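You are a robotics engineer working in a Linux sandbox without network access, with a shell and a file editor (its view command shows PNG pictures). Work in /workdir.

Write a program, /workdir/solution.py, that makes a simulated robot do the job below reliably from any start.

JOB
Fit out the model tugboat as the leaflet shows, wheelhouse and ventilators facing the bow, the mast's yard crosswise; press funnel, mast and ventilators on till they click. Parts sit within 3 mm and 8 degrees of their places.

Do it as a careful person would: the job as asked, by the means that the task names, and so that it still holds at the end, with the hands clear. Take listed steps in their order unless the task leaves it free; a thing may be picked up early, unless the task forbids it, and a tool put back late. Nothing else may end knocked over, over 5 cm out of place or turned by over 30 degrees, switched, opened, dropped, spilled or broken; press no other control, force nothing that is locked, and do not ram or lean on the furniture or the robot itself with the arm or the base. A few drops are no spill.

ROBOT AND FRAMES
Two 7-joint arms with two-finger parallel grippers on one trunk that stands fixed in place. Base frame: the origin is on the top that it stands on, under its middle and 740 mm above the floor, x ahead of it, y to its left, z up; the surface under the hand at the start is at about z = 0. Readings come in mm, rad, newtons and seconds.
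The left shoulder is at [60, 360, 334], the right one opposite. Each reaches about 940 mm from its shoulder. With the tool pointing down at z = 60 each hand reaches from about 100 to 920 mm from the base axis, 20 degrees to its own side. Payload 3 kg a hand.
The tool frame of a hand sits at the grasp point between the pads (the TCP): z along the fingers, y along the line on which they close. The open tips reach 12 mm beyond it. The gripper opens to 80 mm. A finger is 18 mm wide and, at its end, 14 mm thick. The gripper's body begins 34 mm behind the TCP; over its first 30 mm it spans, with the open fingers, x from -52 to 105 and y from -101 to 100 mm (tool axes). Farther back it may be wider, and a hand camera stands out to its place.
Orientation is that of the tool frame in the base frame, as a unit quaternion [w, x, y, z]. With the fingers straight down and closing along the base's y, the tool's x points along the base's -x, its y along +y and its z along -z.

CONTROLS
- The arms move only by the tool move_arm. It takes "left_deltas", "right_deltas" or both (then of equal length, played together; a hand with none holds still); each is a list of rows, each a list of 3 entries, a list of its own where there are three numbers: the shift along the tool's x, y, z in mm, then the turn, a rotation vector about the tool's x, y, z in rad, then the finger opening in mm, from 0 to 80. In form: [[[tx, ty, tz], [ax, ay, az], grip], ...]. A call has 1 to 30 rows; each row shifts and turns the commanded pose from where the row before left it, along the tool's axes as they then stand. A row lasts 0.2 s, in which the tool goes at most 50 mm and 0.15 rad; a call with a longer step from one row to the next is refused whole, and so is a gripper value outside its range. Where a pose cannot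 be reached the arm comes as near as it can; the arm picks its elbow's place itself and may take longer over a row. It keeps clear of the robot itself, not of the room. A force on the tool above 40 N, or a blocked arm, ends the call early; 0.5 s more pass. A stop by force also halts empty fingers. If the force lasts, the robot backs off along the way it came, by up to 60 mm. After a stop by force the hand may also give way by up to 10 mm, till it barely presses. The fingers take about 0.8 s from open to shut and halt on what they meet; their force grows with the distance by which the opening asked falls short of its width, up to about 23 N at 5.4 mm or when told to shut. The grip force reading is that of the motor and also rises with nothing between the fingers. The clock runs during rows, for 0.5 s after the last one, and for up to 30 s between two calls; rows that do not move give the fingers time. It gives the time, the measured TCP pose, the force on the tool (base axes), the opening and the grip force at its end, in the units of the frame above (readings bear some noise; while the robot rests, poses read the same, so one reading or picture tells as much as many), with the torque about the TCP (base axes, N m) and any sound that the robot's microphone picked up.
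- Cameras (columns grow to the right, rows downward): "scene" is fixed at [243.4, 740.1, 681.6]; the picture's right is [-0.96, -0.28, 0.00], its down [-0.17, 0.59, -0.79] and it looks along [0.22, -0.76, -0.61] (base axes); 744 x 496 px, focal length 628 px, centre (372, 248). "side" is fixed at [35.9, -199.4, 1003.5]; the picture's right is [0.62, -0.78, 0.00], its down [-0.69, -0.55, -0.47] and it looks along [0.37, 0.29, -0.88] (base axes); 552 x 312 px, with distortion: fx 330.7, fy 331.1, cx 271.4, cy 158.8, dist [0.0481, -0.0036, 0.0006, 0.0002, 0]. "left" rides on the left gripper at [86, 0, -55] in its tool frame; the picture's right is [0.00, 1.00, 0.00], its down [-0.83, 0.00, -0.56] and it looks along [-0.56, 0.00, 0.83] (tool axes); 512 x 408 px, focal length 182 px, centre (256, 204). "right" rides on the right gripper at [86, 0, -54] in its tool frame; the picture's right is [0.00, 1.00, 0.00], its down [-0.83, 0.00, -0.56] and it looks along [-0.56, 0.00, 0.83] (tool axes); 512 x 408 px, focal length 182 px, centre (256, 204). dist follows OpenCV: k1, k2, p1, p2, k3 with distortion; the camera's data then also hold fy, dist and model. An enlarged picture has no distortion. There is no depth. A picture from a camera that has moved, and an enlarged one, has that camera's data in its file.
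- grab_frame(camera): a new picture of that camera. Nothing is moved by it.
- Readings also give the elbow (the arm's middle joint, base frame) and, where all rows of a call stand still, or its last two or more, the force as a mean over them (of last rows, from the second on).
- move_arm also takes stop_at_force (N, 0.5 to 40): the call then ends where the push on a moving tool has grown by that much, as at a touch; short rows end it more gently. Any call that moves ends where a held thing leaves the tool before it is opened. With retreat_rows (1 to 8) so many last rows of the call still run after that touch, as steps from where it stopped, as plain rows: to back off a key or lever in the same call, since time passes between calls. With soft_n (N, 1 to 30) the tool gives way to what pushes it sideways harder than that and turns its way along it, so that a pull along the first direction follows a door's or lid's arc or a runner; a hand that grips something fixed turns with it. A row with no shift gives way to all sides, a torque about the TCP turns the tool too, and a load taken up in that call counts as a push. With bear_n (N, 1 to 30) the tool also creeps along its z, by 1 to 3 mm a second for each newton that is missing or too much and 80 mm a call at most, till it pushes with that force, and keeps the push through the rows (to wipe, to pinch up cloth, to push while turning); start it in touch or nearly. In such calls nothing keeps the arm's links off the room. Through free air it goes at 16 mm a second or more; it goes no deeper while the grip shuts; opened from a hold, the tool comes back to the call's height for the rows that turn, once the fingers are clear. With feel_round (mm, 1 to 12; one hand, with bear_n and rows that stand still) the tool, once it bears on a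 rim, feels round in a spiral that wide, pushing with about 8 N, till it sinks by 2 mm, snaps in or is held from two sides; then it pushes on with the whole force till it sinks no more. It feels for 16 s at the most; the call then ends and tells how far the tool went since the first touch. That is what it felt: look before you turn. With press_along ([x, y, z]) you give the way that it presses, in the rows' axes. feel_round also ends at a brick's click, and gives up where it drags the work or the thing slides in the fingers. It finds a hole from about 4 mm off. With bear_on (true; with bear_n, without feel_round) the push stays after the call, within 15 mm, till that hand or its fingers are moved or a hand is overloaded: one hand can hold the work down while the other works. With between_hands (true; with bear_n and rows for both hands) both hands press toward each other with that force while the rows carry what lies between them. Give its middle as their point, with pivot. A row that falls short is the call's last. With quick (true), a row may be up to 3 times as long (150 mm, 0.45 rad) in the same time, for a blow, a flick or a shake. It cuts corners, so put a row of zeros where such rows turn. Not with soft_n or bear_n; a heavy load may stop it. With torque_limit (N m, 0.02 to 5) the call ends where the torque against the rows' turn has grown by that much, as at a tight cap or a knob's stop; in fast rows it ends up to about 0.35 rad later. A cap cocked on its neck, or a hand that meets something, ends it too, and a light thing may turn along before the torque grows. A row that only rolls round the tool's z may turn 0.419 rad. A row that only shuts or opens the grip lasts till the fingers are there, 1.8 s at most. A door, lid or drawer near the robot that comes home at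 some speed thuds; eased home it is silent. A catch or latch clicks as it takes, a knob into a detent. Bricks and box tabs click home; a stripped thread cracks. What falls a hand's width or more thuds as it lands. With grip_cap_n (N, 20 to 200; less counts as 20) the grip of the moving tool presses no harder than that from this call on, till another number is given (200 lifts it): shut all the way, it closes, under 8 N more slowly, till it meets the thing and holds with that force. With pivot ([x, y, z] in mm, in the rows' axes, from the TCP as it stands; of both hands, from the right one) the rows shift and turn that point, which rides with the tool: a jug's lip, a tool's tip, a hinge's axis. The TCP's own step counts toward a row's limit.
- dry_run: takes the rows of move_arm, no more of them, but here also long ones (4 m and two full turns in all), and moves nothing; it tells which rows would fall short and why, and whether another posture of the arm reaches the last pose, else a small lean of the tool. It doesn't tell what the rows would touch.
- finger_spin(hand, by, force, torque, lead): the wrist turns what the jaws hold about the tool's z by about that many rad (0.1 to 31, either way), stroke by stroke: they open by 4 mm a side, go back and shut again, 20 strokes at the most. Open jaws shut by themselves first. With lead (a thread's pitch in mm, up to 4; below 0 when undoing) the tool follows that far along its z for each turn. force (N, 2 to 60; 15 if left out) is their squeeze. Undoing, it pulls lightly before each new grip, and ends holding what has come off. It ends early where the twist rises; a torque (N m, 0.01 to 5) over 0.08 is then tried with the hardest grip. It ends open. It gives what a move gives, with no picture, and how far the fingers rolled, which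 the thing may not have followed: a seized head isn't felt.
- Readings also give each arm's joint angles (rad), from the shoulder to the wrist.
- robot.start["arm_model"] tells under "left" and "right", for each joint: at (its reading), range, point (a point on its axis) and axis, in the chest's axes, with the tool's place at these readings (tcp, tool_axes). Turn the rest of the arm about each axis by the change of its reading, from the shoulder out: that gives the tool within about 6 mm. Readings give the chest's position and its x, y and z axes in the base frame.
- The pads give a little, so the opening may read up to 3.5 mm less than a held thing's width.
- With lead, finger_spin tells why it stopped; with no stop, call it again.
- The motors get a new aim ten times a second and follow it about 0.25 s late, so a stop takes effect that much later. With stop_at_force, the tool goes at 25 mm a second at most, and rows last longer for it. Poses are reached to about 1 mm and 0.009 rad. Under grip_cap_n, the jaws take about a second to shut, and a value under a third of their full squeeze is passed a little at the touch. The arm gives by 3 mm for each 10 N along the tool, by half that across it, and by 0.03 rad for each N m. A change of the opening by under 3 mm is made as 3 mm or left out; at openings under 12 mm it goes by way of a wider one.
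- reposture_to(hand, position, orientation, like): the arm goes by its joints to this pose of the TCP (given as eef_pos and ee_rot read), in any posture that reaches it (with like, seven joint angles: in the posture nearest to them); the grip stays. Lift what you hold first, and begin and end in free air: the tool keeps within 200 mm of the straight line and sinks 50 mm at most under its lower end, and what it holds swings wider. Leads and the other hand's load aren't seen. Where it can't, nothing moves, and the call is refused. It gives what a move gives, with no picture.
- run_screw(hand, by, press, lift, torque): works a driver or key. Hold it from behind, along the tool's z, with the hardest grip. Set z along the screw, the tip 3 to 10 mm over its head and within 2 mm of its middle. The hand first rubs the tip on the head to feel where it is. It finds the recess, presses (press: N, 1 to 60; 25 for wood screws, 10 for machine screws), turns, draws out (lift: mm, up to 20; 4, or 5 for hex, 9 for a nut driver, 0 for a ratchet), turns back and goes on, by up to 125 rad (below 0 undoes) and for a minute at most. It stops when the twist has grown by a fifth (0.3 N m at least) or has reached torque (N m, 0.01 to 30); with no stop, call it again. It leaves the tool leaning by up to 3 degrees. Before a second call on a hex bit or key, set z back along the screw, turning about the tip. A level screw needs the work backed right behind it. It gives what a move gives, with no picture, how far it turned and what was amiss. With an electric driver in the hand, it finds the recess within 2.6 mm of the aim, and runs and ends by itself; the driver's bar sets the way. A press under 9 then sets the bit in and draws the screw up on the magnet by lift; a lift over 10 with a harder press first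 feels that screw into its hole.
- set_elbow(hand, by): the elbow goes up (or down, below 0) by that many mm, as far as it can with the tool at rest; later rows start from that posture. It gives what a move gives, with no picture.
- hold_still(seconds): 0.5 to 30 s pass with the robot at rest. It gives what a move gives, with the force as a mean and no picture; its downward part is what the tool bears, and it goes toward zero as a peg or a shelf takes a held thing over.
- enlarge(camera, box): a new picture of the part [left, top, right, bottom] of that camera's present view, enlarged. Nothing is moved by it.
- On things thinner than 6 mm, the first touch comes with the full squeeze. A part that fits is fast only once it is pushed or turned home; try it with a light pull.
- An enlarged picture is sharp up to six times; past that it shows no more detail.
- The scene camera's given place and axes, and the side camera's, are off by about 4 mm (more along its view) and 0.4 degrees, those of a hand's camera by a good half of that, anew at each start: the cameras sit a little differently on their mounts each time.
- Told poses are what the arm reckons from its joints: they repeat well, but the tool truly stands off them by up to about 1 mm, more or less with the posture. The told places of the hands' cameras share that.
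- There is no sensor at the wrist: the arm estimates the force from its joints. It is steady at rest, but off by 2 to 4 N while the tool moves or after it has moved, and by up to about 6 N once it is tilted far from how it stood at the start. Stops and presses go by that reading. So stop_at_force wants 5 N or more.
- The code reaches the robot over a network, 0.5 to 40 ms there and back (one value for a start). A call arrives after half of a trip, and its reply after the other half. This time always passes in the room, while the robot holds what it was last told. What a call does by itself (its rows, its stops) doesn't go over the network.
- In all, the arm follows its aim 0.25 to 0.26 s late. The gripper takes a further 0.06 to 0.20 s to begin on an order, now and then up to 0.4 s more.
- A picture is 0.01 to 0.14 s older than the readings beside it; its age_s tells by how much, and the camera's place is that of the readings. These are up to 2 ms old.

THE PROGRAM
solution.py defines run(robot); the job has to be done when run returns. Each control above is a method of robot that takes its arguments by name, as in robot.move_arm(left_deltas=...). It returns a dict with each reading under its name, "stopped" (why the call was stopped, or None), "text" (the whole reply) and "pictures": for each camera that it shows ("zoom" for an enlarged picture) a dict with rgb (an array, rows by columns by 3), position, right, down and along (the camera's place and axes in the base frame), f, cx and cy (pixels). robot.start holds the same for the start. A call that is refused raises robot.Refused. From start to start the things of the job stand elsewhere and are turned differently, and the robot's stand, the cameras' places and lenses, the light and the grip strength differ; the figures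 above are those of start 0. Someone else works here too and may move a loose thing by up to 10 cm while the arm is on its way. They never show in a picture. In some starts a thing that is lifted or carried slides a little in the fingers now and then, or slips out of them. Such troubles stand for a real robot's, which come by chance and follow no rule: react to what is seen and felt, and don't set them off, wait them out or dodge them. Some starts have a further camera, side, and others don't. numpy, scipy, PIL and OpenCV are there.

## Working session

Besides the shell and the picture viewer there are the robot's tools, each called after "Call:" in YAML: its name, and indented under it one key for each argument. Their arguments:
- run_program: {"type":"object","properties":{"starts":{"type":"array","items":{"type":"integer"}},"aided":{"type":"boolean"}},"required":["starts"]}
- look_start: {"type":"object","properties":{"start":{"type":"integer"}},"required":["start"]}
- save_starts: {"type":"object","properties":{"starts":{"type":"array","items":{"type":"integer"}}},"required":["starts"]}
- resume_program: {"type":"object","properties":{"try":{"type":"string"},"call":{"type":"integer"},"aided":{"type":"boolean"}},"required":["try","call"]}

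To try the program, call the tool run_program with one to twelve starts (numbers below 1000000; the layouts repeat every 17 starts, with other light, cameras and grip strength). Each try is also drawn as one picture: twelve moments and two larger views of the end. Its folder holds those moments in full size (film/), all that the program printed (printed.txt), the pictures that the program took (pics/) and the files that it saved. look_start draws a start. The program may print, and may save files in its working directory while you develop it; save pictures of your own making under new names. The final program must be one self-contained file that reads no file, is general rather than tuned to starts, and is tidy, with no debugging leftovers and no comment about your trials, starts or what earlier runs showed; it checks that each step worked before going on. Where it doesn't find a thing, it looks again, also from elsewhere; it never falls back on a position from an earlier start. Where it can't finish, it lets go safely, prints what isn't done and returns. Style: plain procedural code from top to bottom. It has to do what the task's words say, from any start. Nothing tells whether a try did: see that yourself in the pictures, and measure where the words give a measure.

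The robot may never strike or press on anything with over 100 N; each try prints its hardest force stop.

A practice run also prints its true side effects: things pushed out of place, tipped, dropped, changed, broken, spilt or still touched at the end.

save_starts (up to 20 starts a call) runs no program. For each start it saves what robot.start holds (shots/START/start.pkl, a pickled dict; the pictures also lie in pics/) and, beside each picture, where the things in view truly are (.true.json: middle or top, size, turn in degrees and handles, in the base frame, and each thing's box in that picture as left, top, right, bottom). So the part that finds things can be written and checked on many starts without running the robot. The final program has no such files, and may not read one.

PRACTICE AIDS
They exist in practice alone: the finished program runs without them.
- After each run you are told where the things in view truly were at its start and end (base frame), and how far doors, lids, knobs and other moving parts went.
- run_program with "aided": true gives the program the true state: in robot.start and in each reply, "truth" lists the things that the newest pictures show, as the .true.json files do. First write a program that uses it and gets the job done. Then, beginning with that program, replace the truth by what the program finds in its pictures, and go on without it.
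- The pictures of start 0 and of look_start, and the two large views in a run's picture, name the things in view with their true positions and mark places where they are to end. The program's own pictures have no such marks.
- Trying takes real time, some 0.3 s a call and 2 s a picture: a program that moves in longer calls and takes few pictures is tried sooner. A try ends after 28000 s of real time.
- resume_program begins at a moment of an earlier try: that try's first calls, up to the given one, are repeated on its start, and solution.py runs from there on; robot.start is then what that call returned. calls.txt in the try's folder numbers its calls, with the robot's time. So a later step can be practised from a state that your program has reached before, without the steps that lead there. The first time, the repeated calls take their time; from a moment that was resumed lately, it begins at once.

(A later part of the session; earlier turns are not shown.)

View /tmp/m.png

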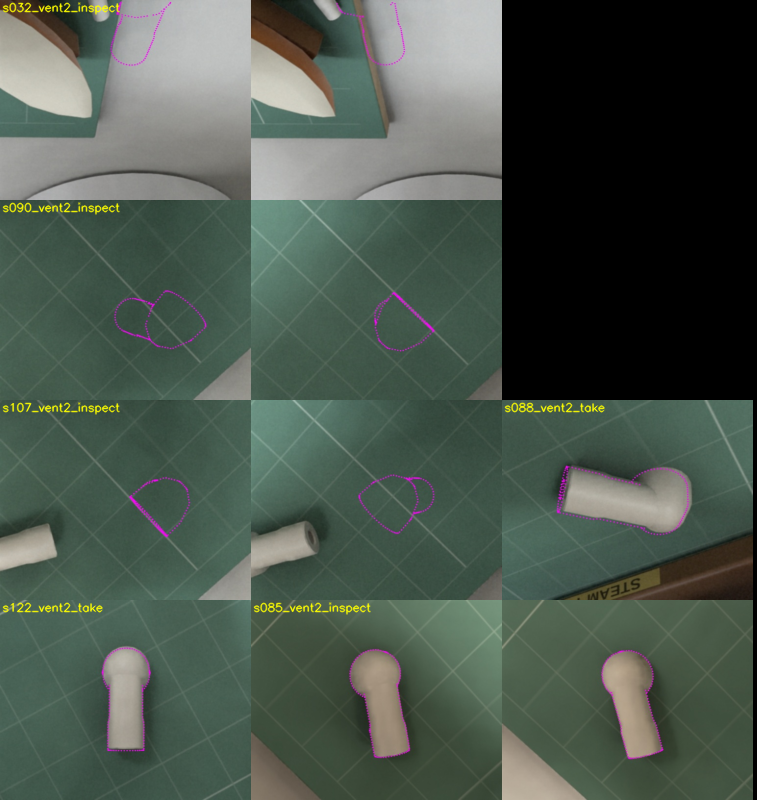

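```bash
cd /workdir && wc -l src/*.py && cat src/00_head.py src/05_dev.py src/10_solid.py src/20_models.py src/25_room.py
```

```text
   71 src/00_head.py
   28 src/05_dev.py
   76 src/10_solid.py
  117 src/20_models.py
   66 src/25_room.py
  116 src/30_fit.py
  249 src/40_find.py
  104 src/50_arms.py
  140 src/55_move.py
  185 src/60_look.py
  196 src/70_plan.py
  252 src/80_handle.py
   86 src/90_run.py
 1686 total
"""Fits out the model tugboat in the order of its leaflet.

Lengths are in mm, angles in degrees unless they are joint angles. A pose is a 4x4 matrix.
The frame of the hull and of every part has x toward the bow, y to port and z up, with the
origin in the middle of the deck or of the part's underside.
"""
from functools import lru_cache
from itertools import islice

import cv2
import numpy as np
from scipy.spatial import ConvexHull, cKDTree
from scipy.spatial.transform import Rotation


# ---------------------------------------------------------------- poses

X, Y, Z = np.eye(3)


def first_of(items):
    return items[0]


def unit(v):
    v = np.asarray(v, float)
    return v / np.maximum(np.linalg.norm(v, axis=-1, keepdims=True), 1e-9)


def frame(rot, place):
    pose = np.eye(4)
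    pose[:3, :3], pose[:3, 3] = rot, place
    return pose


def shift(x, y, z):
    return frame(np.eye(3), (x, y, z))


def turn(axis, degrees):
    return frame(Rotation.from_rotvec(unit(axis) * np.radians(degrees)).as_matrix(), (0, 0, 0))


def inverse(pose):
    return frame(pose[:3, :3].T, -pose[:3, :3].T @ pose[:3, 3])


def carry(pose, points):
    return np.asarray(points, float) @ pose[:3, :3].T + pose[:3, 3]


def rotvec(rot):
    return Rotation.from_matrix(rot).as_rotvec()


def angle_between(a, b):
    return np.degrees(np.arccos(np.clip(unit(a) @ unit(b), -1, 1)))


def swing(a, b):
    """The shortest turn that takes direction a to direction b."""
    axis = np.cross(unit(a), unit(b))
    return turn(axis if np.linalg.norm(axis) > 1e-6 else np.cross(a, (0.6, 0.8, 0)), angle_between(a, b))


def nudged(pose, step, about):
    """The pose shifted by step[:3] and turned by the rotation vector step[3:] about a point."""
    rot = Rotation.from_rotvec(step[3:]).as_matrix()
    return frame(rot, about - rot @ about + step[:3]) @ pose


import pickle, time  #DEV
np.set_printoptions(precision=2, suppress=True, linewidth=200)  #DEV
DEVLOG = dict(n=0, views=[], t0=time.time())  #DEV
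def fmt(a):  #DEV
    if isinstance(a, np.ndarray) and a.shape == (4, 4): return "[%.1f %.1f %.1f|%.1f %.1f %.1f]" % (*a[:3, 3], *np.degrees(rotvec(a[:3, :3])))  #DEV
    return "%.2f" % a if isinstance(a, (float, np.floating)) else str(a)  #DEV
def note(*a):  #DEV
    with open("log.txt", "a") as f: f.write("%4.0f " % (time.time() - DEVLOG["t0"]) + " ".join(fmt(x) for x in a) + "\n")  #DEV
def sounds(): return " ".join(l for l in NOW.get("text", "").splitlines() if l.startswith("heard"))  #DEV
def keep(view, hand):  #DEV
    DEVLOG["n"] += 1; view["n"] = DEVLOG["n"]  #DEV
    d = {k: view[k] for k in ("to_camera", "eye", "f", "centre", "tool", "size")}  #DEV
    d.update(jpg=cv2.imencode(".png", view["image"].round().astype(np.uint8))[1], hand=hand, gap=NOW[hand + "_finger_gap"], green=ARMS[hand].get("green"), places=dict(PLACES), load=dict(LOAD))  #DEV
    pickle.dump(d, open("v%03d.pkl" % view["n"], "wb"))  #DEV
def show(tag, views, items, others=()):  #DEV
    ims = []  #DEV
    for view in views:  #DEV
        im = np.ascontiguousarray(np.clip(255 * (view["image"][:, :, ::-1] / 255. * 1.15) ** 0.8, 0, 255).astype(np.uint8))  #DEV
        for shape, pose in items:  #DEV
            if pose is None: continue  #DEV
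            for u, v in project(view, carry(pose, shape["edge"][visible_edges(shape, pose, view, list(others))]))[0]:  #DEV
                cv2.circle(im, (int(u * 16), int(v * 16)), 14, (255, 0, 255), -1, cv2.LINE_AA, 4)  #DEV
        ims.append(im)  #DEV
    cv2.imwrite("s%03d_%s.jpg" % (views[-1]["n"], tag.replace(" ", "")), np.hstack(ims))  #DEV
def calllog(arguments):  #DEV
    hand = arguments.get("hand") or ("left" if "left_deltas" in arguments else "right")  #DEV
    extra = {k: v for k, v in arguments.items() if not k.endswith("deltas") and k not in ("press_along", "like", "orientation", "position", "hand")}  #DEV
    note("!" if NOW["stopped"] or sounds() else "~", "rep" if "like" in arguments else "mov", hand[0], "t%.1f" % NOW["time"], tool_pose(hand), "F", np.array(NOW[hand + "_wrist_force"]), "g", NOW[hand + "_finger_gap"], extra or "", (NOW["stopped"] or "").replace("stopped in ", "")[:95], sounds())  #DEV
# ---------------------------------------------------------------- solids made of convex pieces

def box(paint, xs, ys, zs, bevel=0):
    corners = np.array([(x, y, z) for x in xs for y in ys for z in zs], float)
    inward = bevel * np.sign(corners.mean(0) - corners)
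    return paint, np.concatenate([corners + inward * (1 - axis) for axis in np.eye(3)]) if bevel else corners


def lathe(paint, profile, pose=np.eye(4), sides=20):
    """A piece that is round about z; the profile lists (z, radius)."""
    around = np.arange(sides) * 2 * np.pi / sides
    return paint, carry(pose, [(r * np.cos(a), r * np.sin(a), z) for z, r in profile for a in around])


def peg(paint, place, radius, height=8):
    return lathe(paint, [(0, radius), (height - 1.8, radius), (height, radius - 1.2)], shift(*place), 16)


def solid(pieces):
    """The bounding planes of all pieces in one array, and where each piece begins in it."""
    planes = [np.unique(ConvexHull(points).equations.round(4), axis=0) for _, points in pieces]
    corners = np.concatenate([points for _, points in pieces])
    middle = (corners.min(0) + corners.max(0)) / 2
    return dict(planes=np.concatenate(planes), first=np.cumsum([0] + [len(p) for p in planes[:-1]]),
                corners=corners, middle=middle, radius=np.linalg.norm(corners - middle, axis=1).max())


def distances(body, points):
    """How far each point lies outside each piece; below 0 inside."""
    return np.maximum.reduceat(points @ body["planes"][:, :3].T + body["planes"][:, 3], body["first"], axis=1)


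def hidden(body, eye, points, margin):
    """Whether the body, grown by the margin, stands between the eye and each point."""
    normals, rays = body["planes"][:, :3], points - eye
    slope = rays @ normals.T
    cut = (margin - normals @ eye - body["planes"][:, 3]) / np.where(np.abs(slope) < 1e-9, 1e-9, slope)
    enter = np.maximum.reduceat(np.where(slope < 0, cut, 0), body["first"], axis=1)
    leave = np.minimum.reduceat(np.where(slope < 0, 9, cut), body["first"], axis=1)
    return ((enter < leave) & (enter < 1 - 0.4 / np.linalg.norm(rays, axis=1, keepdims=True))).any(1)


def edge_points(a, b, spacing):
    count = max(1, round(np.linalg.norm(b - a) / spacing))
    return a + np.outer((np.arange(count) + 0.5) / count, b - a), np.linalg.norm(b - a) / count


def model(pieces, spacing):
    """A solid with points along its edges and over its skin, for matching it to pictures."""
    body, edges, skin = solid(pieces), [], []
    dice = np.random.default_rng(0)
    for index, (paint, points) in enumerate(pieces):
        hull = ConvexHull(points)
        normals = hull.equations[:, :3]
        for face, corners in enumerate(hull.simplices):
            for k, other in enumerate(hull.neighbors[face]):
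                if other > face and normals[face] @ normals[other] < 0.9995:
                    a, b = points[np.delete(corners, k)]
                    spots, length = edge_points(a, b, spacing)
                    edges += [(*p, *unit(b - a), *normals[face], *normals[other], length, index) for p in spots]
            a, b, c = points[corners]
            count = int(np.linalg.norm(np.cross(b - a, c - a)) / 2 / spacing ** 2 + dice.random())
            skin += [(*(w @ (a, b, c)), *normals[face], PAINTS.index(paint)) for w in dice.dirichlet((1, 1, 1), count)]
    edges, skin = dice.permutation(edges), dice.permutation(skin)
    edges = edges[distances(body, edges[:, :3]).min(1) > -0.04]
    skin = skin[distances(body, skin[:, :3] + 0.05 * skin[:, 3:6]).min(1) > 0]
    paint = skin[:, 6].astype(int)
    skin = skin[np.argsort(dice.random(len(skin)) * np.bincount(paint)[paint] ** 0.5)]  # rare paints come early
    same_paint = np.array([[a == b and i != j for j, (b, _) in enumerate(pieces)] for i, (a, _) in enumerate(pieces)])
    joint = ((distances(body, edges[:, :3]) < 0.04) & same_paint[edges[:, 13].astype(int)]).any(1)
    crease = ((edges[:, 6:9] * edges[:, 9:12]).sum(1) < 0.6) & ~joint
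    return dict(body, edge=edges[:, :3], along=edges[:, 3:6], side_a=edges[:, 6:9], side_b=edges[:, 9:12],
                length=edges[:, 12], crease=crease, joint=joint, skin=skin[:, :3], normal=skin[:, 3:6],
                paint=skin[:, 6].astype(int), dots=np.r_[edges[:60 + len(edges) // 5, :3], skin[:len(skin) // 8, :3]])


# ---------------------------------------------------------------- the kit and the gripper

# Each paint as log(red/green), log(blue/green) and log(brightness), taken against the green board.
TINTS = dict(white=(0.355, 0.11, 0.72), cream=(0.38, 0.02, 0.65), slate=(0.25, 0.125, 0.4), steel=(0.38, 0.1, 0.45),
             glass=(0.1, 0.13, -0.8), black=(0.35, 0.13, -0.6), yellow=(0.58, -0.56, 0.3), brass=(0.58, -0.75, 0),
             red=(1.35, -0.03, -0.3), orange=(0.97, -0.7, -0.1), brown=(0.67, -0.28, -0.5), rope=(0.485, -0.21, 0.15),
             green=(-0.03, -0.13, -0.5), deck=(0.59, -0.27, 0.23), board=(0, 0, 0))
PAINTS = list(TINTS)
ALONG_X, ALONG_Y = turn(Y, 90), turn(X, -90)
SIDES = (1, -1)
DECK_HEIGHT, BOARD_HEIGHT = 76, 9


def outline(stations):
    """A closed boat-shaped outline from (place along, half breadth) pairs."""
    half = np.array(stations, float)
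    return np.r_[half, half[-2:0:-1] * (1, -1)]


def layer(points, scale, z):
    return np.c_[points * scale, np.full(len(points), z)]


def board_pieces():
    dowels = [lathe("deck", [(0, 3.5), (9, 3.5)], shift(x, y, BOARD_HEIGHT), 6) for x, y in ((85, 227), (85, -225), (15, 229))]
    return [box("board", (-140, 140), (-275, 275), (0, BOARD_HEIGHT))] + dowels


def leaflet_pieces(margin=0, depth=2):
    """The leaning card, with the origin in the middle of its foot."""
    side = ((-margin, 0), (depth, 0), (144 - margin, 265 + margin), (144 + depth, 265 + margin))
    return [("white", np.array([(x, s * (210 + margin), z) for x, z in side for s in SIDES], float))]


def hull_pieces():
    rim = outline([(-161, 0), (-157, 13.95), (-145.1, 26.5), (-125.9, 36.5), (-100.5, 43.35), (-69.9, 47.05),
                   (-35.8, 48.4), (0, 48.5), (35.8, 47.55), (69.9, 43), (100.4, 34.35), (125.8, 23),
                   (145.3, 11.3), (161.1, 0)])
    pieces = [("deck", np.r_[layer(rim, 1, 0), layer(rim, 0.962, -16)])]
    for k in range(len(rim)):
        span = rim[[k - 1, k]]
        pieces.append(("deck", np.concatenate([layer(span, s, z) for s in (1, (0.974, 0.945)) for z in (0, 8)])))
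    pieces += [peg("steel", (x, 9 * s, 0), 2.5) for x in (-122, -80) for s in SIDES]
    return pieces + [peg("steel", (-38, 0, 0), 4.5), peg("steel", (58, 0, 0), 3), peg("steel", (106, 0, 0), 3, 9)]


def deckhouse_pieces():
    pieces = [box("white", (-65, 65), (-26, 26), (0, 25.9), 1.5), box("slate", (-62.5, 62.5), (-23.5, 23.5), (25, 26)),
              box("brown", (3, 15), (-26.2, 26.2), (2, 22)), peg("white", (-8, 0, 26), 5, 9)]
    pieces += [peg("white", (x, y * s, 26), 2.5) for x, y in ((43, 10), (-49, 15)) for s in SIDES]
    return pieces + [lathe("glass", [(-26.3, 3.7), (26.3, 3.7)], shift(x, 0, 16) @ ALONG_Y, 12)
                     for x in (-50, -32, -14, 32, 50)]


def wheelhouse_pieces():
    pieces = [box("brown", (-16.9, 16.9), (-19.9, 19.9), (0, 36)), box("white", (-18.5, 18.5), (-21.5, 21.5), (36, 38.5)),
              lathe("brass", [(5.7, 2), (7.7, 4), (13.7, 4)], shift(0, 0, 45) @ ALONG_X, 12)]
    pieces += [box("glass", (x, x + 10), (-20.2, 20.2), (20, 32)) for x in (-9, 4)]
    return pieces + [box("glass", (16, 17.2), (y - 4.8, y + 4.8), (20, 32)) for y in (-11.5, 0, 11.5)]


def winch_pieces():
    return [box("green", (-10.9, 10.9), (-16.9, 16.9), (0, 10.6)),
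            lathe("rope", [(-12.9, 7.9), (12.9, 7.9)], shift(0, 0, 20.6) @ ALONG_Y),
            *[box("green", (-8.9, 8.9), (13.1 * s, 17 * s), (9.6, 29.7), 1.2) for s in SIDES]]


def lifeboat_pieces():
    plan = outline([(-30, 0), (-27.7, 5.9), (-21.2, 10), (-11.5, 11.8), (0, 12), (11.5, 11.1), (21.2, 7.3),
                    (27.7, 2.45), (30.1, 0)])[:, ::-1]
    return [box("brown", (-7.9, 7.9), (-16, 16), (0, 10.6)),
            ("orange", np.r_[layer(plan, (0.33, 0.73), 9.8), layer(plan, (0.7, 0.9), 13.7), layer(plan, 1, 24)]),
            ("cream", np.r_[layer(plan, 1, 24), layer(plan, (0.6, 0.87), 27)])]


def funnel_pieces():
    bands = (("yellow", 0, 55, 14), ("red", 44, 52, 14.1), ("black", 55, 68, 14.05), ("black", -0.1, 1, 5.3))
    return [lathe(paint, [(low, radius), (high, radius)], sides=32) for paint, low, high, radius in bands]


def vent_pieces():
    head = shift(0, 0, 29) @ ALONG_X
    return [lathe("white", [(0, 6.55), (9.7, 6.55), (11.6, 6.05)]), lathe("white", [(11.6, 6.05), (26, 6.05)]),
            lathe("white", [(-6.7, 2.1), (-4.2, 6), (1.9, 8.65), (8, 9.05)], head),
            lathe("red", [(7, 7.5), (8.1, 7.5)], head), lathe("black", [(-0.1, 2.8), (1, 2.8)])]


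def mast_pieces():
    return [lathe("brown", [(0, 7.5), (10.3, 7.5), (14, 6.25)]), lathe("brown", [(14, 6.25), (34, 6.2), (38, 3.55)]),
            lathe("brown", [(38, 3.55), (104, 2.5)]), lathe("white", [(104, 3), (120, 2.5)]),
            lathe("brown", [(-24, 1.5), (24, 1.5)], shift(0, 0, 96) @ ALONG_Y, 12), lathe("black", [(-0.1, 3.3), (1, 3.3)])]


def finger_pieces(gap):
    side = [(s * x, z) for s in SIDES for x, z in ((8.6, -5), (8.6, 9.9), (6.4, 12))]
    finger = [("black", [(x, y, z) for x, z in side for y in (0, 9.3)]),
              ("white", [(x, y, z) for x, z in side for y in (9.3, 14.2)]),
              ("steel", [(s * x, y, z) for s in SIDES
                         for x, y, z in ((8.6, 8, -5), (8.6, 14.2, -5), (10.4, 17.2, -22), (10.4, 25.4, -22))])]
    return [(paint, (np.array(points) + (0, gap / 2, 0)) * (1, s, 1)) for s in SIDES for paint, points in finger]


def hand_pieces(gap):
    """Fingers, palm, the box and the camera on it, and the wrist, in the tool frame."""
    stalk = [(x, y, z + dz) for x, z in ((20, -112), (90, -68)) for y in (-6, 6) for dz in (-8, 8)]
    return finger_pieces(gap) + [box("steel", (-10.5, 10.5), (s * (gap / 2 + 11), s * (gap / 2 + 25.4)), (-36, -22))
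                                 for s in SIDES] + [
        box("white", (-19, 19), (-102, 102), (-125, -34)), box("black", (-52, -19), (-18, 18), (-80, -45)),
        box("black", (82, 106), (-14, 14), (-78, -52)), ("black", np.array(stalk, float)),
        lathe("white", [(-290, 52), (-135, 58), (-100, 42)], sides=8)]


SHAPES = dict(hull=model(hull_pieces(), 3), deckhouse=model(deckhouse_pieces(), 2), wheelhouse=model(wheelhouse_pieces(), 1.5),
              winch=model(winch_pieces(), 1.2), lifeboat=model(lifeboat_pieces(), 1.2), funnel=model(funnel_pieces(), 1.5),
              vent=model(vent_pieces(), 1), mast=model(mast_pieces(), 1.2))


# ---------------------------------------------------------------- the room

BOARD_HALF = np.array([140, 275])
GROUND = solid([box("", (-900, 900), (-900, 900), (-100, 0))] + board_pieces())
PLACES = {}  # poses of the board, the leaflet, the hull and the parts, as last seen
FITTED = []  # the parts that sit on the boat
CLICKED = set()  # the parts that have been heard to click home


def kind_of(name):
    return name.split()[0]


def things(*without):
    """The hull and the parts whose places are known, as (shape, pose) pairs."""
    return [(SHAPES[kind_of(name)], pose) for name, pose in PLACES.items() if name not in ("board", "leaflet", *without)]


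def move_boat(name, pose):
    """Notes a new pose of one piece of the boat, and with it of all the others."""
    change = pose @ inverse(PLACES[name])
    PLACES.update({piece: change @ PLACES[piece] for piece in ["hull"] + FITTED})


def columns(radius):
    """The columns on which the arms stand."""
    return [lathe("", [(0, radius), (150, radius), (400, 80)], shift(60, 360 * s, 0), 16) for s in SIDES]


def room(more=()):
    """What has to be kept clear of besides the parts. Till the hull is found, only a middle height is trusted."""
    pole = [(x + dx, y, z) for x, z in ((0, 100), (-190, 700)) for dx in (-32, 32) for y in (-32, 32)]
    pieces = [lathe("", [(0, 56), (60, 56)], sides=8), box("", (-130, 70), (-34, 34), (50, 108)), ("", np.array(pole, float)),
              box("", (-900, 1200), (-1200, 1200), (-500, 0)), box("", (-900, -350), (-1200, 1200), (0, 1200)), *more]
    pieces += columns(82)
    if "hull" not in PLACES:
        return solid(pieces + [box("", (0, 1200), (-1200, 1200), (0, 268)), box("", (398, 1200), (-1200, 1200), (695, 1200)),
                               box("", (-900, 1200), (-1200, -570), (0, 1200))])
    walls = [box("", (380, 900), (-900, 900), (0, 1200)), box("", (-900, 900), (-900, -630), (0, 1200))]
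    shelf = box("", (143, 900), (-900, 900), (695, 1200))
    pieces += [(paint, carry(PLACES["board"], points)) for paint, points in [*walls, shelf, *board_pieces()]]
    leaflets = [PLACES["leaflet"]] if "leaflet" in PLACES else [PLACES["board"] @ shift(165, 70 * s, 0) for s in SIDES]
    pieces += [("", carry(pose, leaflet_pieces(12, 200)[0][1])) for pose in leaflets]
    return solid(pieces + [("", carry(PLACES["hull"], box("", (-120, 120), (-38, 38), (-DECK_HEIGHT, -16))[1]))])


def scene(*without):
    """The room, and dots all over the things in it."""
    return room(), np.concatenate([np.zeros((1, 3))] + [carry(pose, shape["dots"]) for shape, pose in things(*without)])


def clearance(body, pose, surroundings, enough=30):
    """How far a body in a pose stays off its surroundings, up to what is enough."""
    walls, dots = surroundings
    points = carry(pose, body["dots"])
    gap = min(enough, distances(walls, np.r_[points, carry(pose, body["corners"])]).min())
    dots = dots[((dots > points.min(0) - gap - 10) & (dots < points.max(0) + gap + 10)).all(1)]
    return min(gap, distances(body, carry(inverse(pose), dots)).min()) if gap > 0 and len(dots) else gap


@lru_cache(None)
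def hand_body(gap, sweep=0):
    """The hand with that opening, drawn out backward by sweep to cover its way in or out."""
    return model([(paint, np.unique(np.r_[points, points - sweep * Z], axis=0)) for paint, points in hand_pieces(gap)], 7)
```

```bash
cd /workdir && cat src/30_fit.py src/40_find.py
```

```text
# ---------------------------------------------------------------- fitting a model to pictures

def project(view, points):
    """Pixel positions and depths of points."""
    local = carry(view["to_camera"], points)
    depth = np.maximum(local[..., 2], 1)
    return local[..., :2] * (view["f"] / depth)[..., None] + view["centre"], depth


def sample(image, spots):
    spots = spots.astype(np.float32)
    flat = spots.reshape(-1, spots.shape[-2], 2)
    values = cv2.remap(image, flat, None, cv2.INTER_LINEAR, borderMode=cv2.BORDER_REPLICATE)
    return values.reshape(spots.shape[:-1] + image.shape[2:])


def in_sight(shape, pose, view, points, others):
    """Whether points of a shape, given in its own frame, show in the picture."""
    world = carry(pose, points)
    spots, depth = project(view, world)
    seen = (depth > 20) & (spots > 3).all(1) & (spots < view["size"] - 4).all(1)
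    seen[seen] = ~hidden(shape, carry(inverse(pose), view["eye"]), points[seen], -0.03)
    for body, place in others + view["hands"]:
        back = inverse(place)
        seen[seen] = ~hidden(body, carry(back, view["eye"]), carry(back, world[seen]), 0.6)
    return seen


def facing_edges(shape, eye):
    """The edge points that lie on the outline or on a crease turned to the eye."""
    rays = eye - shape["edge"]
    a, b = (rays * shape["side_a"]).sum(1) > 0, (rays * shape["side_b"]).sum(1) > 0
    return np.flatnonzero(((a != b) & ~shape["joint"]) | (a & b & shape["crease"]))


def visible_edges(shape, pose, view, others):
    chosen = facing_edges(shape, carry(inverse(pose), view["eye"]))[:700]
    return chosen[in_sight(shape, pose, view, shape["edge"][chosen], others)]


def across_edges(view, points, along):
    """For edge points: pixel position, pixel direction across the edge, and mm per pixel."""
    spots, depth = project(view, points)
    ahead = unit(project(view, points + 0.1 * along)[0] - spots)
    return spots, ahead[..., ::-1] * (1, -1), depth / view["f"]


def find_edges(view, spots, across, reach):
    """Looks across each edge point for the nearest clear edge: its offset in pixels and its clearness."""
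    steps = np.arange(-int(reach) - 2, int(reach) + 3)
    line = spots[:, None] + steps[:, None] * across[:, None]
    beside = 1.5 * across[:, None, ::-1] * (1, -1)
    profile = sum(sample(view["image"], line + k * beside) for k in (-1, 0, 1)) / 3
    slope = np.linalg.norm(profile[:, 2:] - profile[:, :-2], axis=2) / (profile.mean((1, 2))[:, None] + 60)
    before, here, after = slope[:, :-2], slope[:, 1:-1], slope[:, 2:]
    clear = here ** 2 / (here ** 2 + 0.05 ** 2) * (here >= before) * (here > after)
    best = (clear * np.exp(-(steps[2:-2] / reach) ** 2)).argmax(1)
    at = np.arange(len(best)), best
    between = 0.5 * (after[at] - before[at]) / np.maximum(2 * here[at] - before[at] - after[at], 1e-6)
    return steps[2:-2][best] + np.clip(between, -0.5, 0.5), clear[at]


def leeway(mm, degrees, axes=np.eye(4)):
    """How far a pose may be off along and about three axes, as six motions."""
    return np.r_[np.ones(3) * mm, np.ones(3) * np.radians(degrees)][:, None] * np.kron(np.eye(2), axes[:3, :3].T)


def fit(shape, pose, views, others, reaches, freedom, play):
    """Moves a shape till its edges lie on those of the pictures.

    reaches are the search widths in mm, freedom is the leeway of the given pose, and play is how
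    far one picture may be off against another. Returns the pose and the share of the visible
    edges that the pictures bear out.
    """
    free, count = len(freedom), len(views)
    prior = np.diag(np.r_[np.ones(free), np.full(2 * count, play ** -2.0)])
    moved, share = np.zeros(free + 2 * count), 0.0
    for reach in reaches:
        chosen = [visible_edges(shape, pose, view, list(others)) for view in views]
        for _ in range(3):
            middle, rows = carry(pose, shape["middle"]), []
            for k, (view, pick) in enumerate(zip(views, chosen)):
                if len(pick) < 8:
                    continue
                points = carry(pose, shape["edge"][pick])
                spots, across, scale = across_edges(view, points, shape["along"][pick] @ pose[:3, :3].T)
                own = slice(free + 2 * k, free + 2 * k + 2)
                offset, clear = find_edges(view, spots + moved[own] / scale[:, None], across,
                                           max(2.5, reach / scale.mean()))
                slant = -(across * (spots - view["centre"])).sum(1) / view["f"]
                push = np.c_[across, slant] @ view["to_camera"][:3, :3]
                slopes = np.zeros((len(pick), len(moved)))
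                slopes[:, :free] = np.c_[push, np.cross(points - middle, push)] @ freedom.T
                slopes[:, own] = across
                rows.append(np.c_[slopes, offset * scale, clear, shape["length"][pick], scale])
            if not rows:
                return pose, 0.0
            rows = np.concatenate(rows)
            slopes, (error, clear, length, scale) = rows[:, :-4], rows[:, -4:].T
            spread, step = np.maximum(reach / 4, 0.7 * scale), np.zeros(len(moved))
            for _ in range(4):
                weight = clear * length / 3 / (spread ** 2 + (error - slopes @ step) ** 2)
                step = np.linalg.solve(slopes.T * weight @ slopes + prior, slopes.T @ (weight * error) - prior @ moved)
            moved += step
            pose = nudged(pose, step[:free] @ freedom, middle)
            near = np.exp(-((error - slopes @ step) / np.maximum(0.45, 1.2 * scale)) ** 2)
            share = (near * clear) @ length / length.sum()
    return pose, share


def refit(shape, pose, views, others, freedom, shifts):
    """The best of the fits that begin at a pose shifted by each of the shifts."""
    rough = [fit(shape, shift(*offset) @ pose, views, others, (4, 3, 2), freedom, 0.2) for offset in shifts]
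    return fit(shape, max(rough, key=lambda result: result[1])[0], views, others, (1.5, 1, 0.6), freedom, 0.2)


# ---------------------------------------------------------------- finding parts in pictures

def bulk(kind):
    """The point of a part round which most of it lies."""
    return np.median(SHAPES[kind]["skin"], 0) * (1, 1, 0.75)


def resting(kind, down):
    """The pose in which a part lies on the plane z = 0, its bulk over the origin, with that side down."""
    shape = SHAPES[kind]
    faces = ConvexHull(shape["corners"] - shape["middle"]).equations
    face = faces[(faces[:, :3] @ unit(down) / -faces[:, 3]).argmax()]
    pose = shift(0, 0, -face[3]) @ swing(face[:3], -Z) @ shift(*-shape["middle"])
    return shift(*-carry(pose, bulk(kind))[:2], 0) @ pose


ALL_SIDES = (-Z, X, -X, Y, -Y, Z)
RESTS = {kind: [resting(kind, down) for down in downs] for kind, downs in dict(
    deckhouse=ALL_SIDES, wheelhouse=ALL_SIDES, winch=(-Z, X, Y, Z), lifeboat=(-Z, X, -X, Z), funnel=(-Z, X, Z),
    vent=(X, -X, Y, -Y, Y - X, -Y - X, -Z), mast=(X,)).items()}
LIES = dict(RESTS, mast=[RESTS["mast"][0] @ turn(Y, slope) for slope in (0, -4.5, -9, 4.5)])  # a mast may bridge the board's edge

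# The paints that give a part away and the size of their patches, for the plainest parts first.
SIGNS = dict(deckhouse=dict(slate=18, white=14), funnel=dict(yellow=9), wheelhouse=dict(brass=2, brown=8, white=12),
             lifeboat=dict(cream=8, orange=5), winch=dict(rope=6, green=8), mast=dict(brown=5), vent=dict(white=6, red=4))


def pixels(view):
    height, width = view["image"].shape[:2]
    return np.mgrid[:height, :width][::-1].reshape(2, -1).T


def on_level(view, spots, z):
    """The points at height z that pixels show."""
    rays = np.c_[(np.reshape(spots, (-1, 2)) - view["centre"]) / view["f"], np.ones(np.size(spots) // 2)]
    rays = rays @ view["to_camera"][:3, :3]
    return view["eye"] + rays * ((z - view["eye"][2]) / np.minimum(rays[:, 2], -0.01))[:, None]


def tints(image):
    logs = np.log(image + 4)
    return np.stack([logs[..., 0] - logs[..., 1], logs[..., 2] - logs[..., 1], logs.mean(-1)], -1)


def likeness(tint, paint, shade=0.6):
    """From 0 to 1, how well tints agree with a paint's, allowing for so much shade."""
    off = tint - np.float32(paint)
    spread = 0.035 + 0.2 * np.linalg.norm(np.float32(paint)[..., :2] - np.float32(TINTS["white"][:2]), axis=-1)
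    spread = spread + 0.06 * shade * np.clip(-off[..., 2] - 0.2, 0, 2)
    misfit = (off[..., 0] ** 2 + off[..., 1] ** 2) / spread ** 2 + (off[..., 2] / np.where(off[..., 2] > 0, 0.3, shade)) ** 2
    return (1 / (1 + misfit / 3) ** 2).astype(np.float32)


def edge_maps(view, slack):
    """For eight directions, how clear an edge lies within slack pixels."""
    level = view["image"].mean(2) + 60
    gx, gy = (cv2.Sobel(view["image"], cv2.CV_32F, k, 1 - k) / 4 / level[..., None] for k in (1, 0))
    whole = (gx ** 2 + gy ** 2).sum(2) + 1e-6
    maps = []
    for angle in np.arange(8) * np.pi / 8:
        part = ((gx * np.float32(np.cos(angle)) + gy * np.float32(np.sin(angle))) ** 2).sum(2)
        clear = part / (part + 0.05 ** 2) * (part / whole) ** 3
        maps.append(cv2.GaussianBlur(cv2.dilate(clear, np.ones((slack, slack))), (0, 0), slack / 2))
    return np.array(maps)


def look_up(maps, layers, spots, slides):
    """The mean of the maps' values at the spots, for each slide of all spots together."""
    height, width = maps.shape[1:]
    columns = np.clip(spots[:, :1].round().astype(int) + slides[:, 0], 0, width - 1)
    rows = np.clip(spots[:, 1:].round().astype(int) + slides[:, 1], 0, height - 1)
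    return maps.ravel()[(layers[:, None] * height + rows) * width + columns].mean(0)


def facing_skin(shape, pose, view, count):
    rays = unit(carry(inverse(pose), view["eye"]) - shape["skin"][:5 * count])
    chosen = np.flatnonzero((rays * shape["normal"][:5 * count]).sum(1) > np.linspace(0.2, 0.9, 5 * count))
    return chosen[in_sight(shape, pose, view, shape["skin"][chosen], [])]


def guesses(kind, view, place, spread):
    """Tries every resting pose and heading of a part near a place; returns (score, pose) pairs, best first."""
    shape, found = SHAPES[kind], []
    centre, depth = project(view, place + (0, 0, 12))
    pixel = depth / view["f"]
    edges = edge_maps(view, max(2, round(2.5 / pixel)))
    paints = np.array([likeness(view["tint"], tint) for tint in TINTS.values()])
    steps = np.unique((np.arange(-spread, spread + 1, 1.8) / pixel).round().astype(int))
    slides = np.stack(np.meshgrid(steps, steps), -1).reshape(-1, 2)
    for rest in LIES[kind]:
        for heading in np.linspace(0, 360, 4 * round(shape["radius"] / 2.8), endpoint=False):
            pose = shift(*place) @ turn(Z, heading) @ rest
            pick = facing_edges(shape, carry(inverse(pose), view["eye"]))[:110]
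            pick = pick[in_sight(shape, pose, view, shape["edge"][pick], [])]
            skin = facing_skin(shape, pose, view, 60)
            if len(pick) < 25 or len(skin) < 10:
                continue
            spots, across, _ = across_edges(view, carry(pose, shape["edge"][pick]), shape["along"][pick] @ pose[:3, :3].T)
            score = look_up(edges, (np.arctan2(across[:, 1], across[:, 0]) * 8 / np.pi).round().astype(int) % 8, spots, slides)
            score += 0.7 * look_up(paints, shape["paint"][skin], project(view, carry(pose, shape["skin"][skin]))[0], slides)
            moved = on_level(view, centre + slides[score.argmax()], place[2] + 12)[0] - place - (0, 0, 12)
            found.append((score.max(), shift(*moved) @ pose))
    return sorted(found, key=lambda guess: -guess[0])


def agreement(kind, pose, views, others=()):
    """From 0 to 1, how well the colours in the pictures agree with a part in that pose; each paint counts alike."""
    shape, marks, counts = SHAPES[kind], np.zeros(len(PAINTS)), np.zeros(len(PAINTS))
    for view in views:
        skin = facing_skin(shape, pose, view, 120)
        skin = skin[in_sight(shape, pose, view, shape["skin"][skin], list(others))]
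        if len(skin):
            seen, paint = sample(view["tint"], project(view, carry(pose, shape["skin"][skin]))[0]), shape["paint"][skin]
            np.add.at(marks, paint, likeness(seen, np.array(list(TINTS.values()))[paint], 1.3))
            np.add.at(counts, paint, 1)
    weights = counts / (counts + 12)
    return (marks / np.maximum(counts, 1)) @ weights / (weights.sum() + 1e-6)


def room_round(view, point):
    """How far a point lies inside a picture, in mm."""
    spot, depth = project(view, point)
    return min(*spot, *(view["size"] - spot)) * depth / view["f"]


def hover_height(kind, pose, bodies):
    """How far a part is from touching anything; below 0 if it cuts into something."""
    dots = carry(pose, SHAPES[kind]["dots"])
    near = [(body, place) for body, place in bodies
            if np.linalg.norm(carry(place, body["middle"]) - dots[0]) < body["radius"] + 2 * SHAPES[kind]["radius"]]
    return min(distances(body, carry(inverse(place), dots)).min() for body, place in near)


def match(kind, pose, views, others):
    """Fits a resting part to the views, the best view first; returns a score from 0 to 1 and the pose."""
    shape, bodies, ray = SHAPES[kind], [(GROUND, PLACES["board"])] + others, unit(views[0]["eye"] - pose[:3, 3])
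    for reaches in ((4, 3, 2), (2, 1.5, 1)):
        pose = shift(*-np.clip(hover_height(kind, pose, bodies), -9, 9) * ray / ray[2]) @ pose
        pose, share = fit(shape, pose, views, others, reaches, leeway(3, 12), 0.7)
    height = hover_height(kind, pose, bodies)
    seen = min(1, shape["length"][visible_edges(shape, pose, views[0], others)].sum() / (4 * shape["radius"]))
    score = share * seen * agreement(kind, pose, views, others) ** 0.35 / (1 + (height / 12) ** 2)
    return score, shift(0, 0, -np.clip(height, -2, 2)) @ pose


def best_of(matches):
    return max(matches, key=lambda scored: scored[0], default=(0, None))


def recognise(kind, views, place, spread, others, hints=()):
    """The best match of a part that rests near a place, as (score from 0 to 1, pose)."""
    shape, starts = SHAPES[kind], list(hints)
    views = sorted((view for view in views if room_round(view, place) > 0),
                   key=lambda view: -view["f"] / project(view, place)[1] * min(1, room_round(view, place) / shape["radius"]))
    for _, start in guesses(kind, views[0], place, spread) if views else ():
        if len(starts) < 5 + len(hints) and all(gap_between(kind, start, pose) > 0.25 * shape["radius"] for pose in starts):
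            starts.append(start)
    return best_of(match(kind, start, views, others) for start in starts)


def polish(kind, pose, views, others):
    """Tries a part also tipped to all sides and turned about, as it may look much the same that way."""
    best, radius = match(kind, pose, views, others), SHAPES[kind]["radius"]
    for attempt in range(4):
        pose = best[1]
        top = carry(pose, SHAPES[kind]["middle"]) + (0, 0, 10)
        rivals = [nudged(pose, min(0.2, 8 / radius) * np.r_[0, 0, 0, np.cos(a), np.sin(a), 0], top) for a in np.arange(6) * np.pi / 3]
        rivals += [pose @ turn(Z, angle) for angle in (180, 15, -15, 45, -45)]
        if attempt:
            rivals = [shift(*np.random.normal(size=2) * 3, 0) @ rival @ turn(Z, np.random.normal() * 10) for rival in rivals]
        best = best_of([best] + [match(kind, rival, views, others) for rival in rivals])
        if best[0] > 0.5 and gap_between(kind, pose, best[1]) < 1:
            break
    return best


def gap_between(kind, a, b):
    """How far the skin of a part in one pose is from itself in another, at the most."""
    points = SHAPES[kind]["skin"][:60]
    return np.linalg.norm(carry(a, points) - carry(b, points), axis=1).max()


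def floor_under(point):
    """The spot on the deckhouse, the deck, the board or the table that lies under a point."""
    surfaces = [("deckhouse", (65, 26), 26)] * ("deckhouse" in FITTED) + [("hull", (161, 48), 0), ("board", BOARD_HALF, BOARD_HEIGHT)]
    for name, half, top in surfaces:
        local = carry(inverse(PLACES[name]), point)
        if (np.abs(local[:2]) < half).all() and local[2] > top - 5:
            return carry(PLACES[name], (*local[:2], top))
    return point * (1, 1, 0)


def chart(view):
    """Marks in a view the free ground, the part of it that is table, and what has neither's colour."""
    size = view["image"].shape[:2]
    ground = on_level(view, pixels(view), BOARD_HEIGHT)
    outside = (np.abs(carry(inverse(PLACES["board"]), ground)[:, :2]) - BOARD_HALF).max(1).reshape(size)
    off_board, off_table = (np.linalg.norm(view["tint"][..., :2] - TINTS[paint][:2], axis=2) for paint in ("board", "white"))
    colour = np.minimum(np.where(outside < 4, off_board, 9), np.where(outside > -4, off_table, 9))
    view["free"] = (distances(room(), ground + (0, 0, 20)).min(1) > 5).reshape(size)
    view["table"] = outside > 4
    view["odd"] = np.clip(colour / 0.1 - 0.3, 0, 1).astype(np.float32)


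def peaks(view, hint, size):
    pixel = (view["eye"][2] - 20) / view["f"]
    hint = cv2.GaussianBlur(hint.astype(np.float32), (0, 0), size / pixel)
    for _ in range(4):
        _, strength, _, spot = cv2.minMaxLoc(hint)
        cv2.circle(hint, spot, int(25 / pixel), 0, -1)
        yield strength, on_level(view, spot, 20)[0]


def leads(kind, views, others):
    """Places where the pictures hint at a part, the likeliest first."""
    found, places = [], []
    for view in views:
        if "odd" not in view:
            chart(view)
        free = view["free"].astype(np.uint8)
        for body, pose in others:
            cv2.fillConvexPoly(free, cv2.convexHull(project(view, carry(pose, body["corners"]))[0].astype(np.int32)), 0)
        free = cv2.erode(free, np.ones((7, 7)))
        for paint, size in SIGNS[kind].items():
            found += peaks(view, free * view["odd"] * likeness(view["tint"], TINTS[paint]), size)
        if "white" in SIGNS[kind]:  # on the table a white part shows only by edges that run all ways
            edges = [cv2.GaussianBlur(edge * free * view["table"], (0, 0), 9 * view["f"] / view["eye"][2])
                     for edge in edge_maps(view, 1)]
            found += peaks(view, 0.35 * np.tanh(23 * np.sort(edges, 0)[:5].mean(0)), 1)
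    for strength, place in sorted(found, key=lambda lead: -lead[0]):
        if strength > 0.04 and all(np.linalg.norm(place - other) > 15 for other in places):
            places.append(place)
    return [floor_under(place) for place in places]


def search(kind, views, others):
    """Yields poses in which the pictures may show a loose part: clear ones at once, then the rest, best first."""
    doubtful = []
    aboard = carry(PLACES["hull"], [(x, y, 40) for x in range(-135, 136, 30) for y in (-30, 0, 30)])
    for place in leads(kind, views, others)[:12] + [floor_under(point) for point in aboard]:
        score, pose = recognise(kind, views, place, 8 + 0.35 * SHAPES[kind]["radius"], others)
        if score > 0.25 and all(gap_between(kind, pose, other) > 10 for _, other in doubtful):
            if score > 0.5:
                yield pose
            else:
                doubtful.append((score, pose))
    yield from (pose for _, pose in sorted(doubtful, key=lambda scored: -scored[0]))
```

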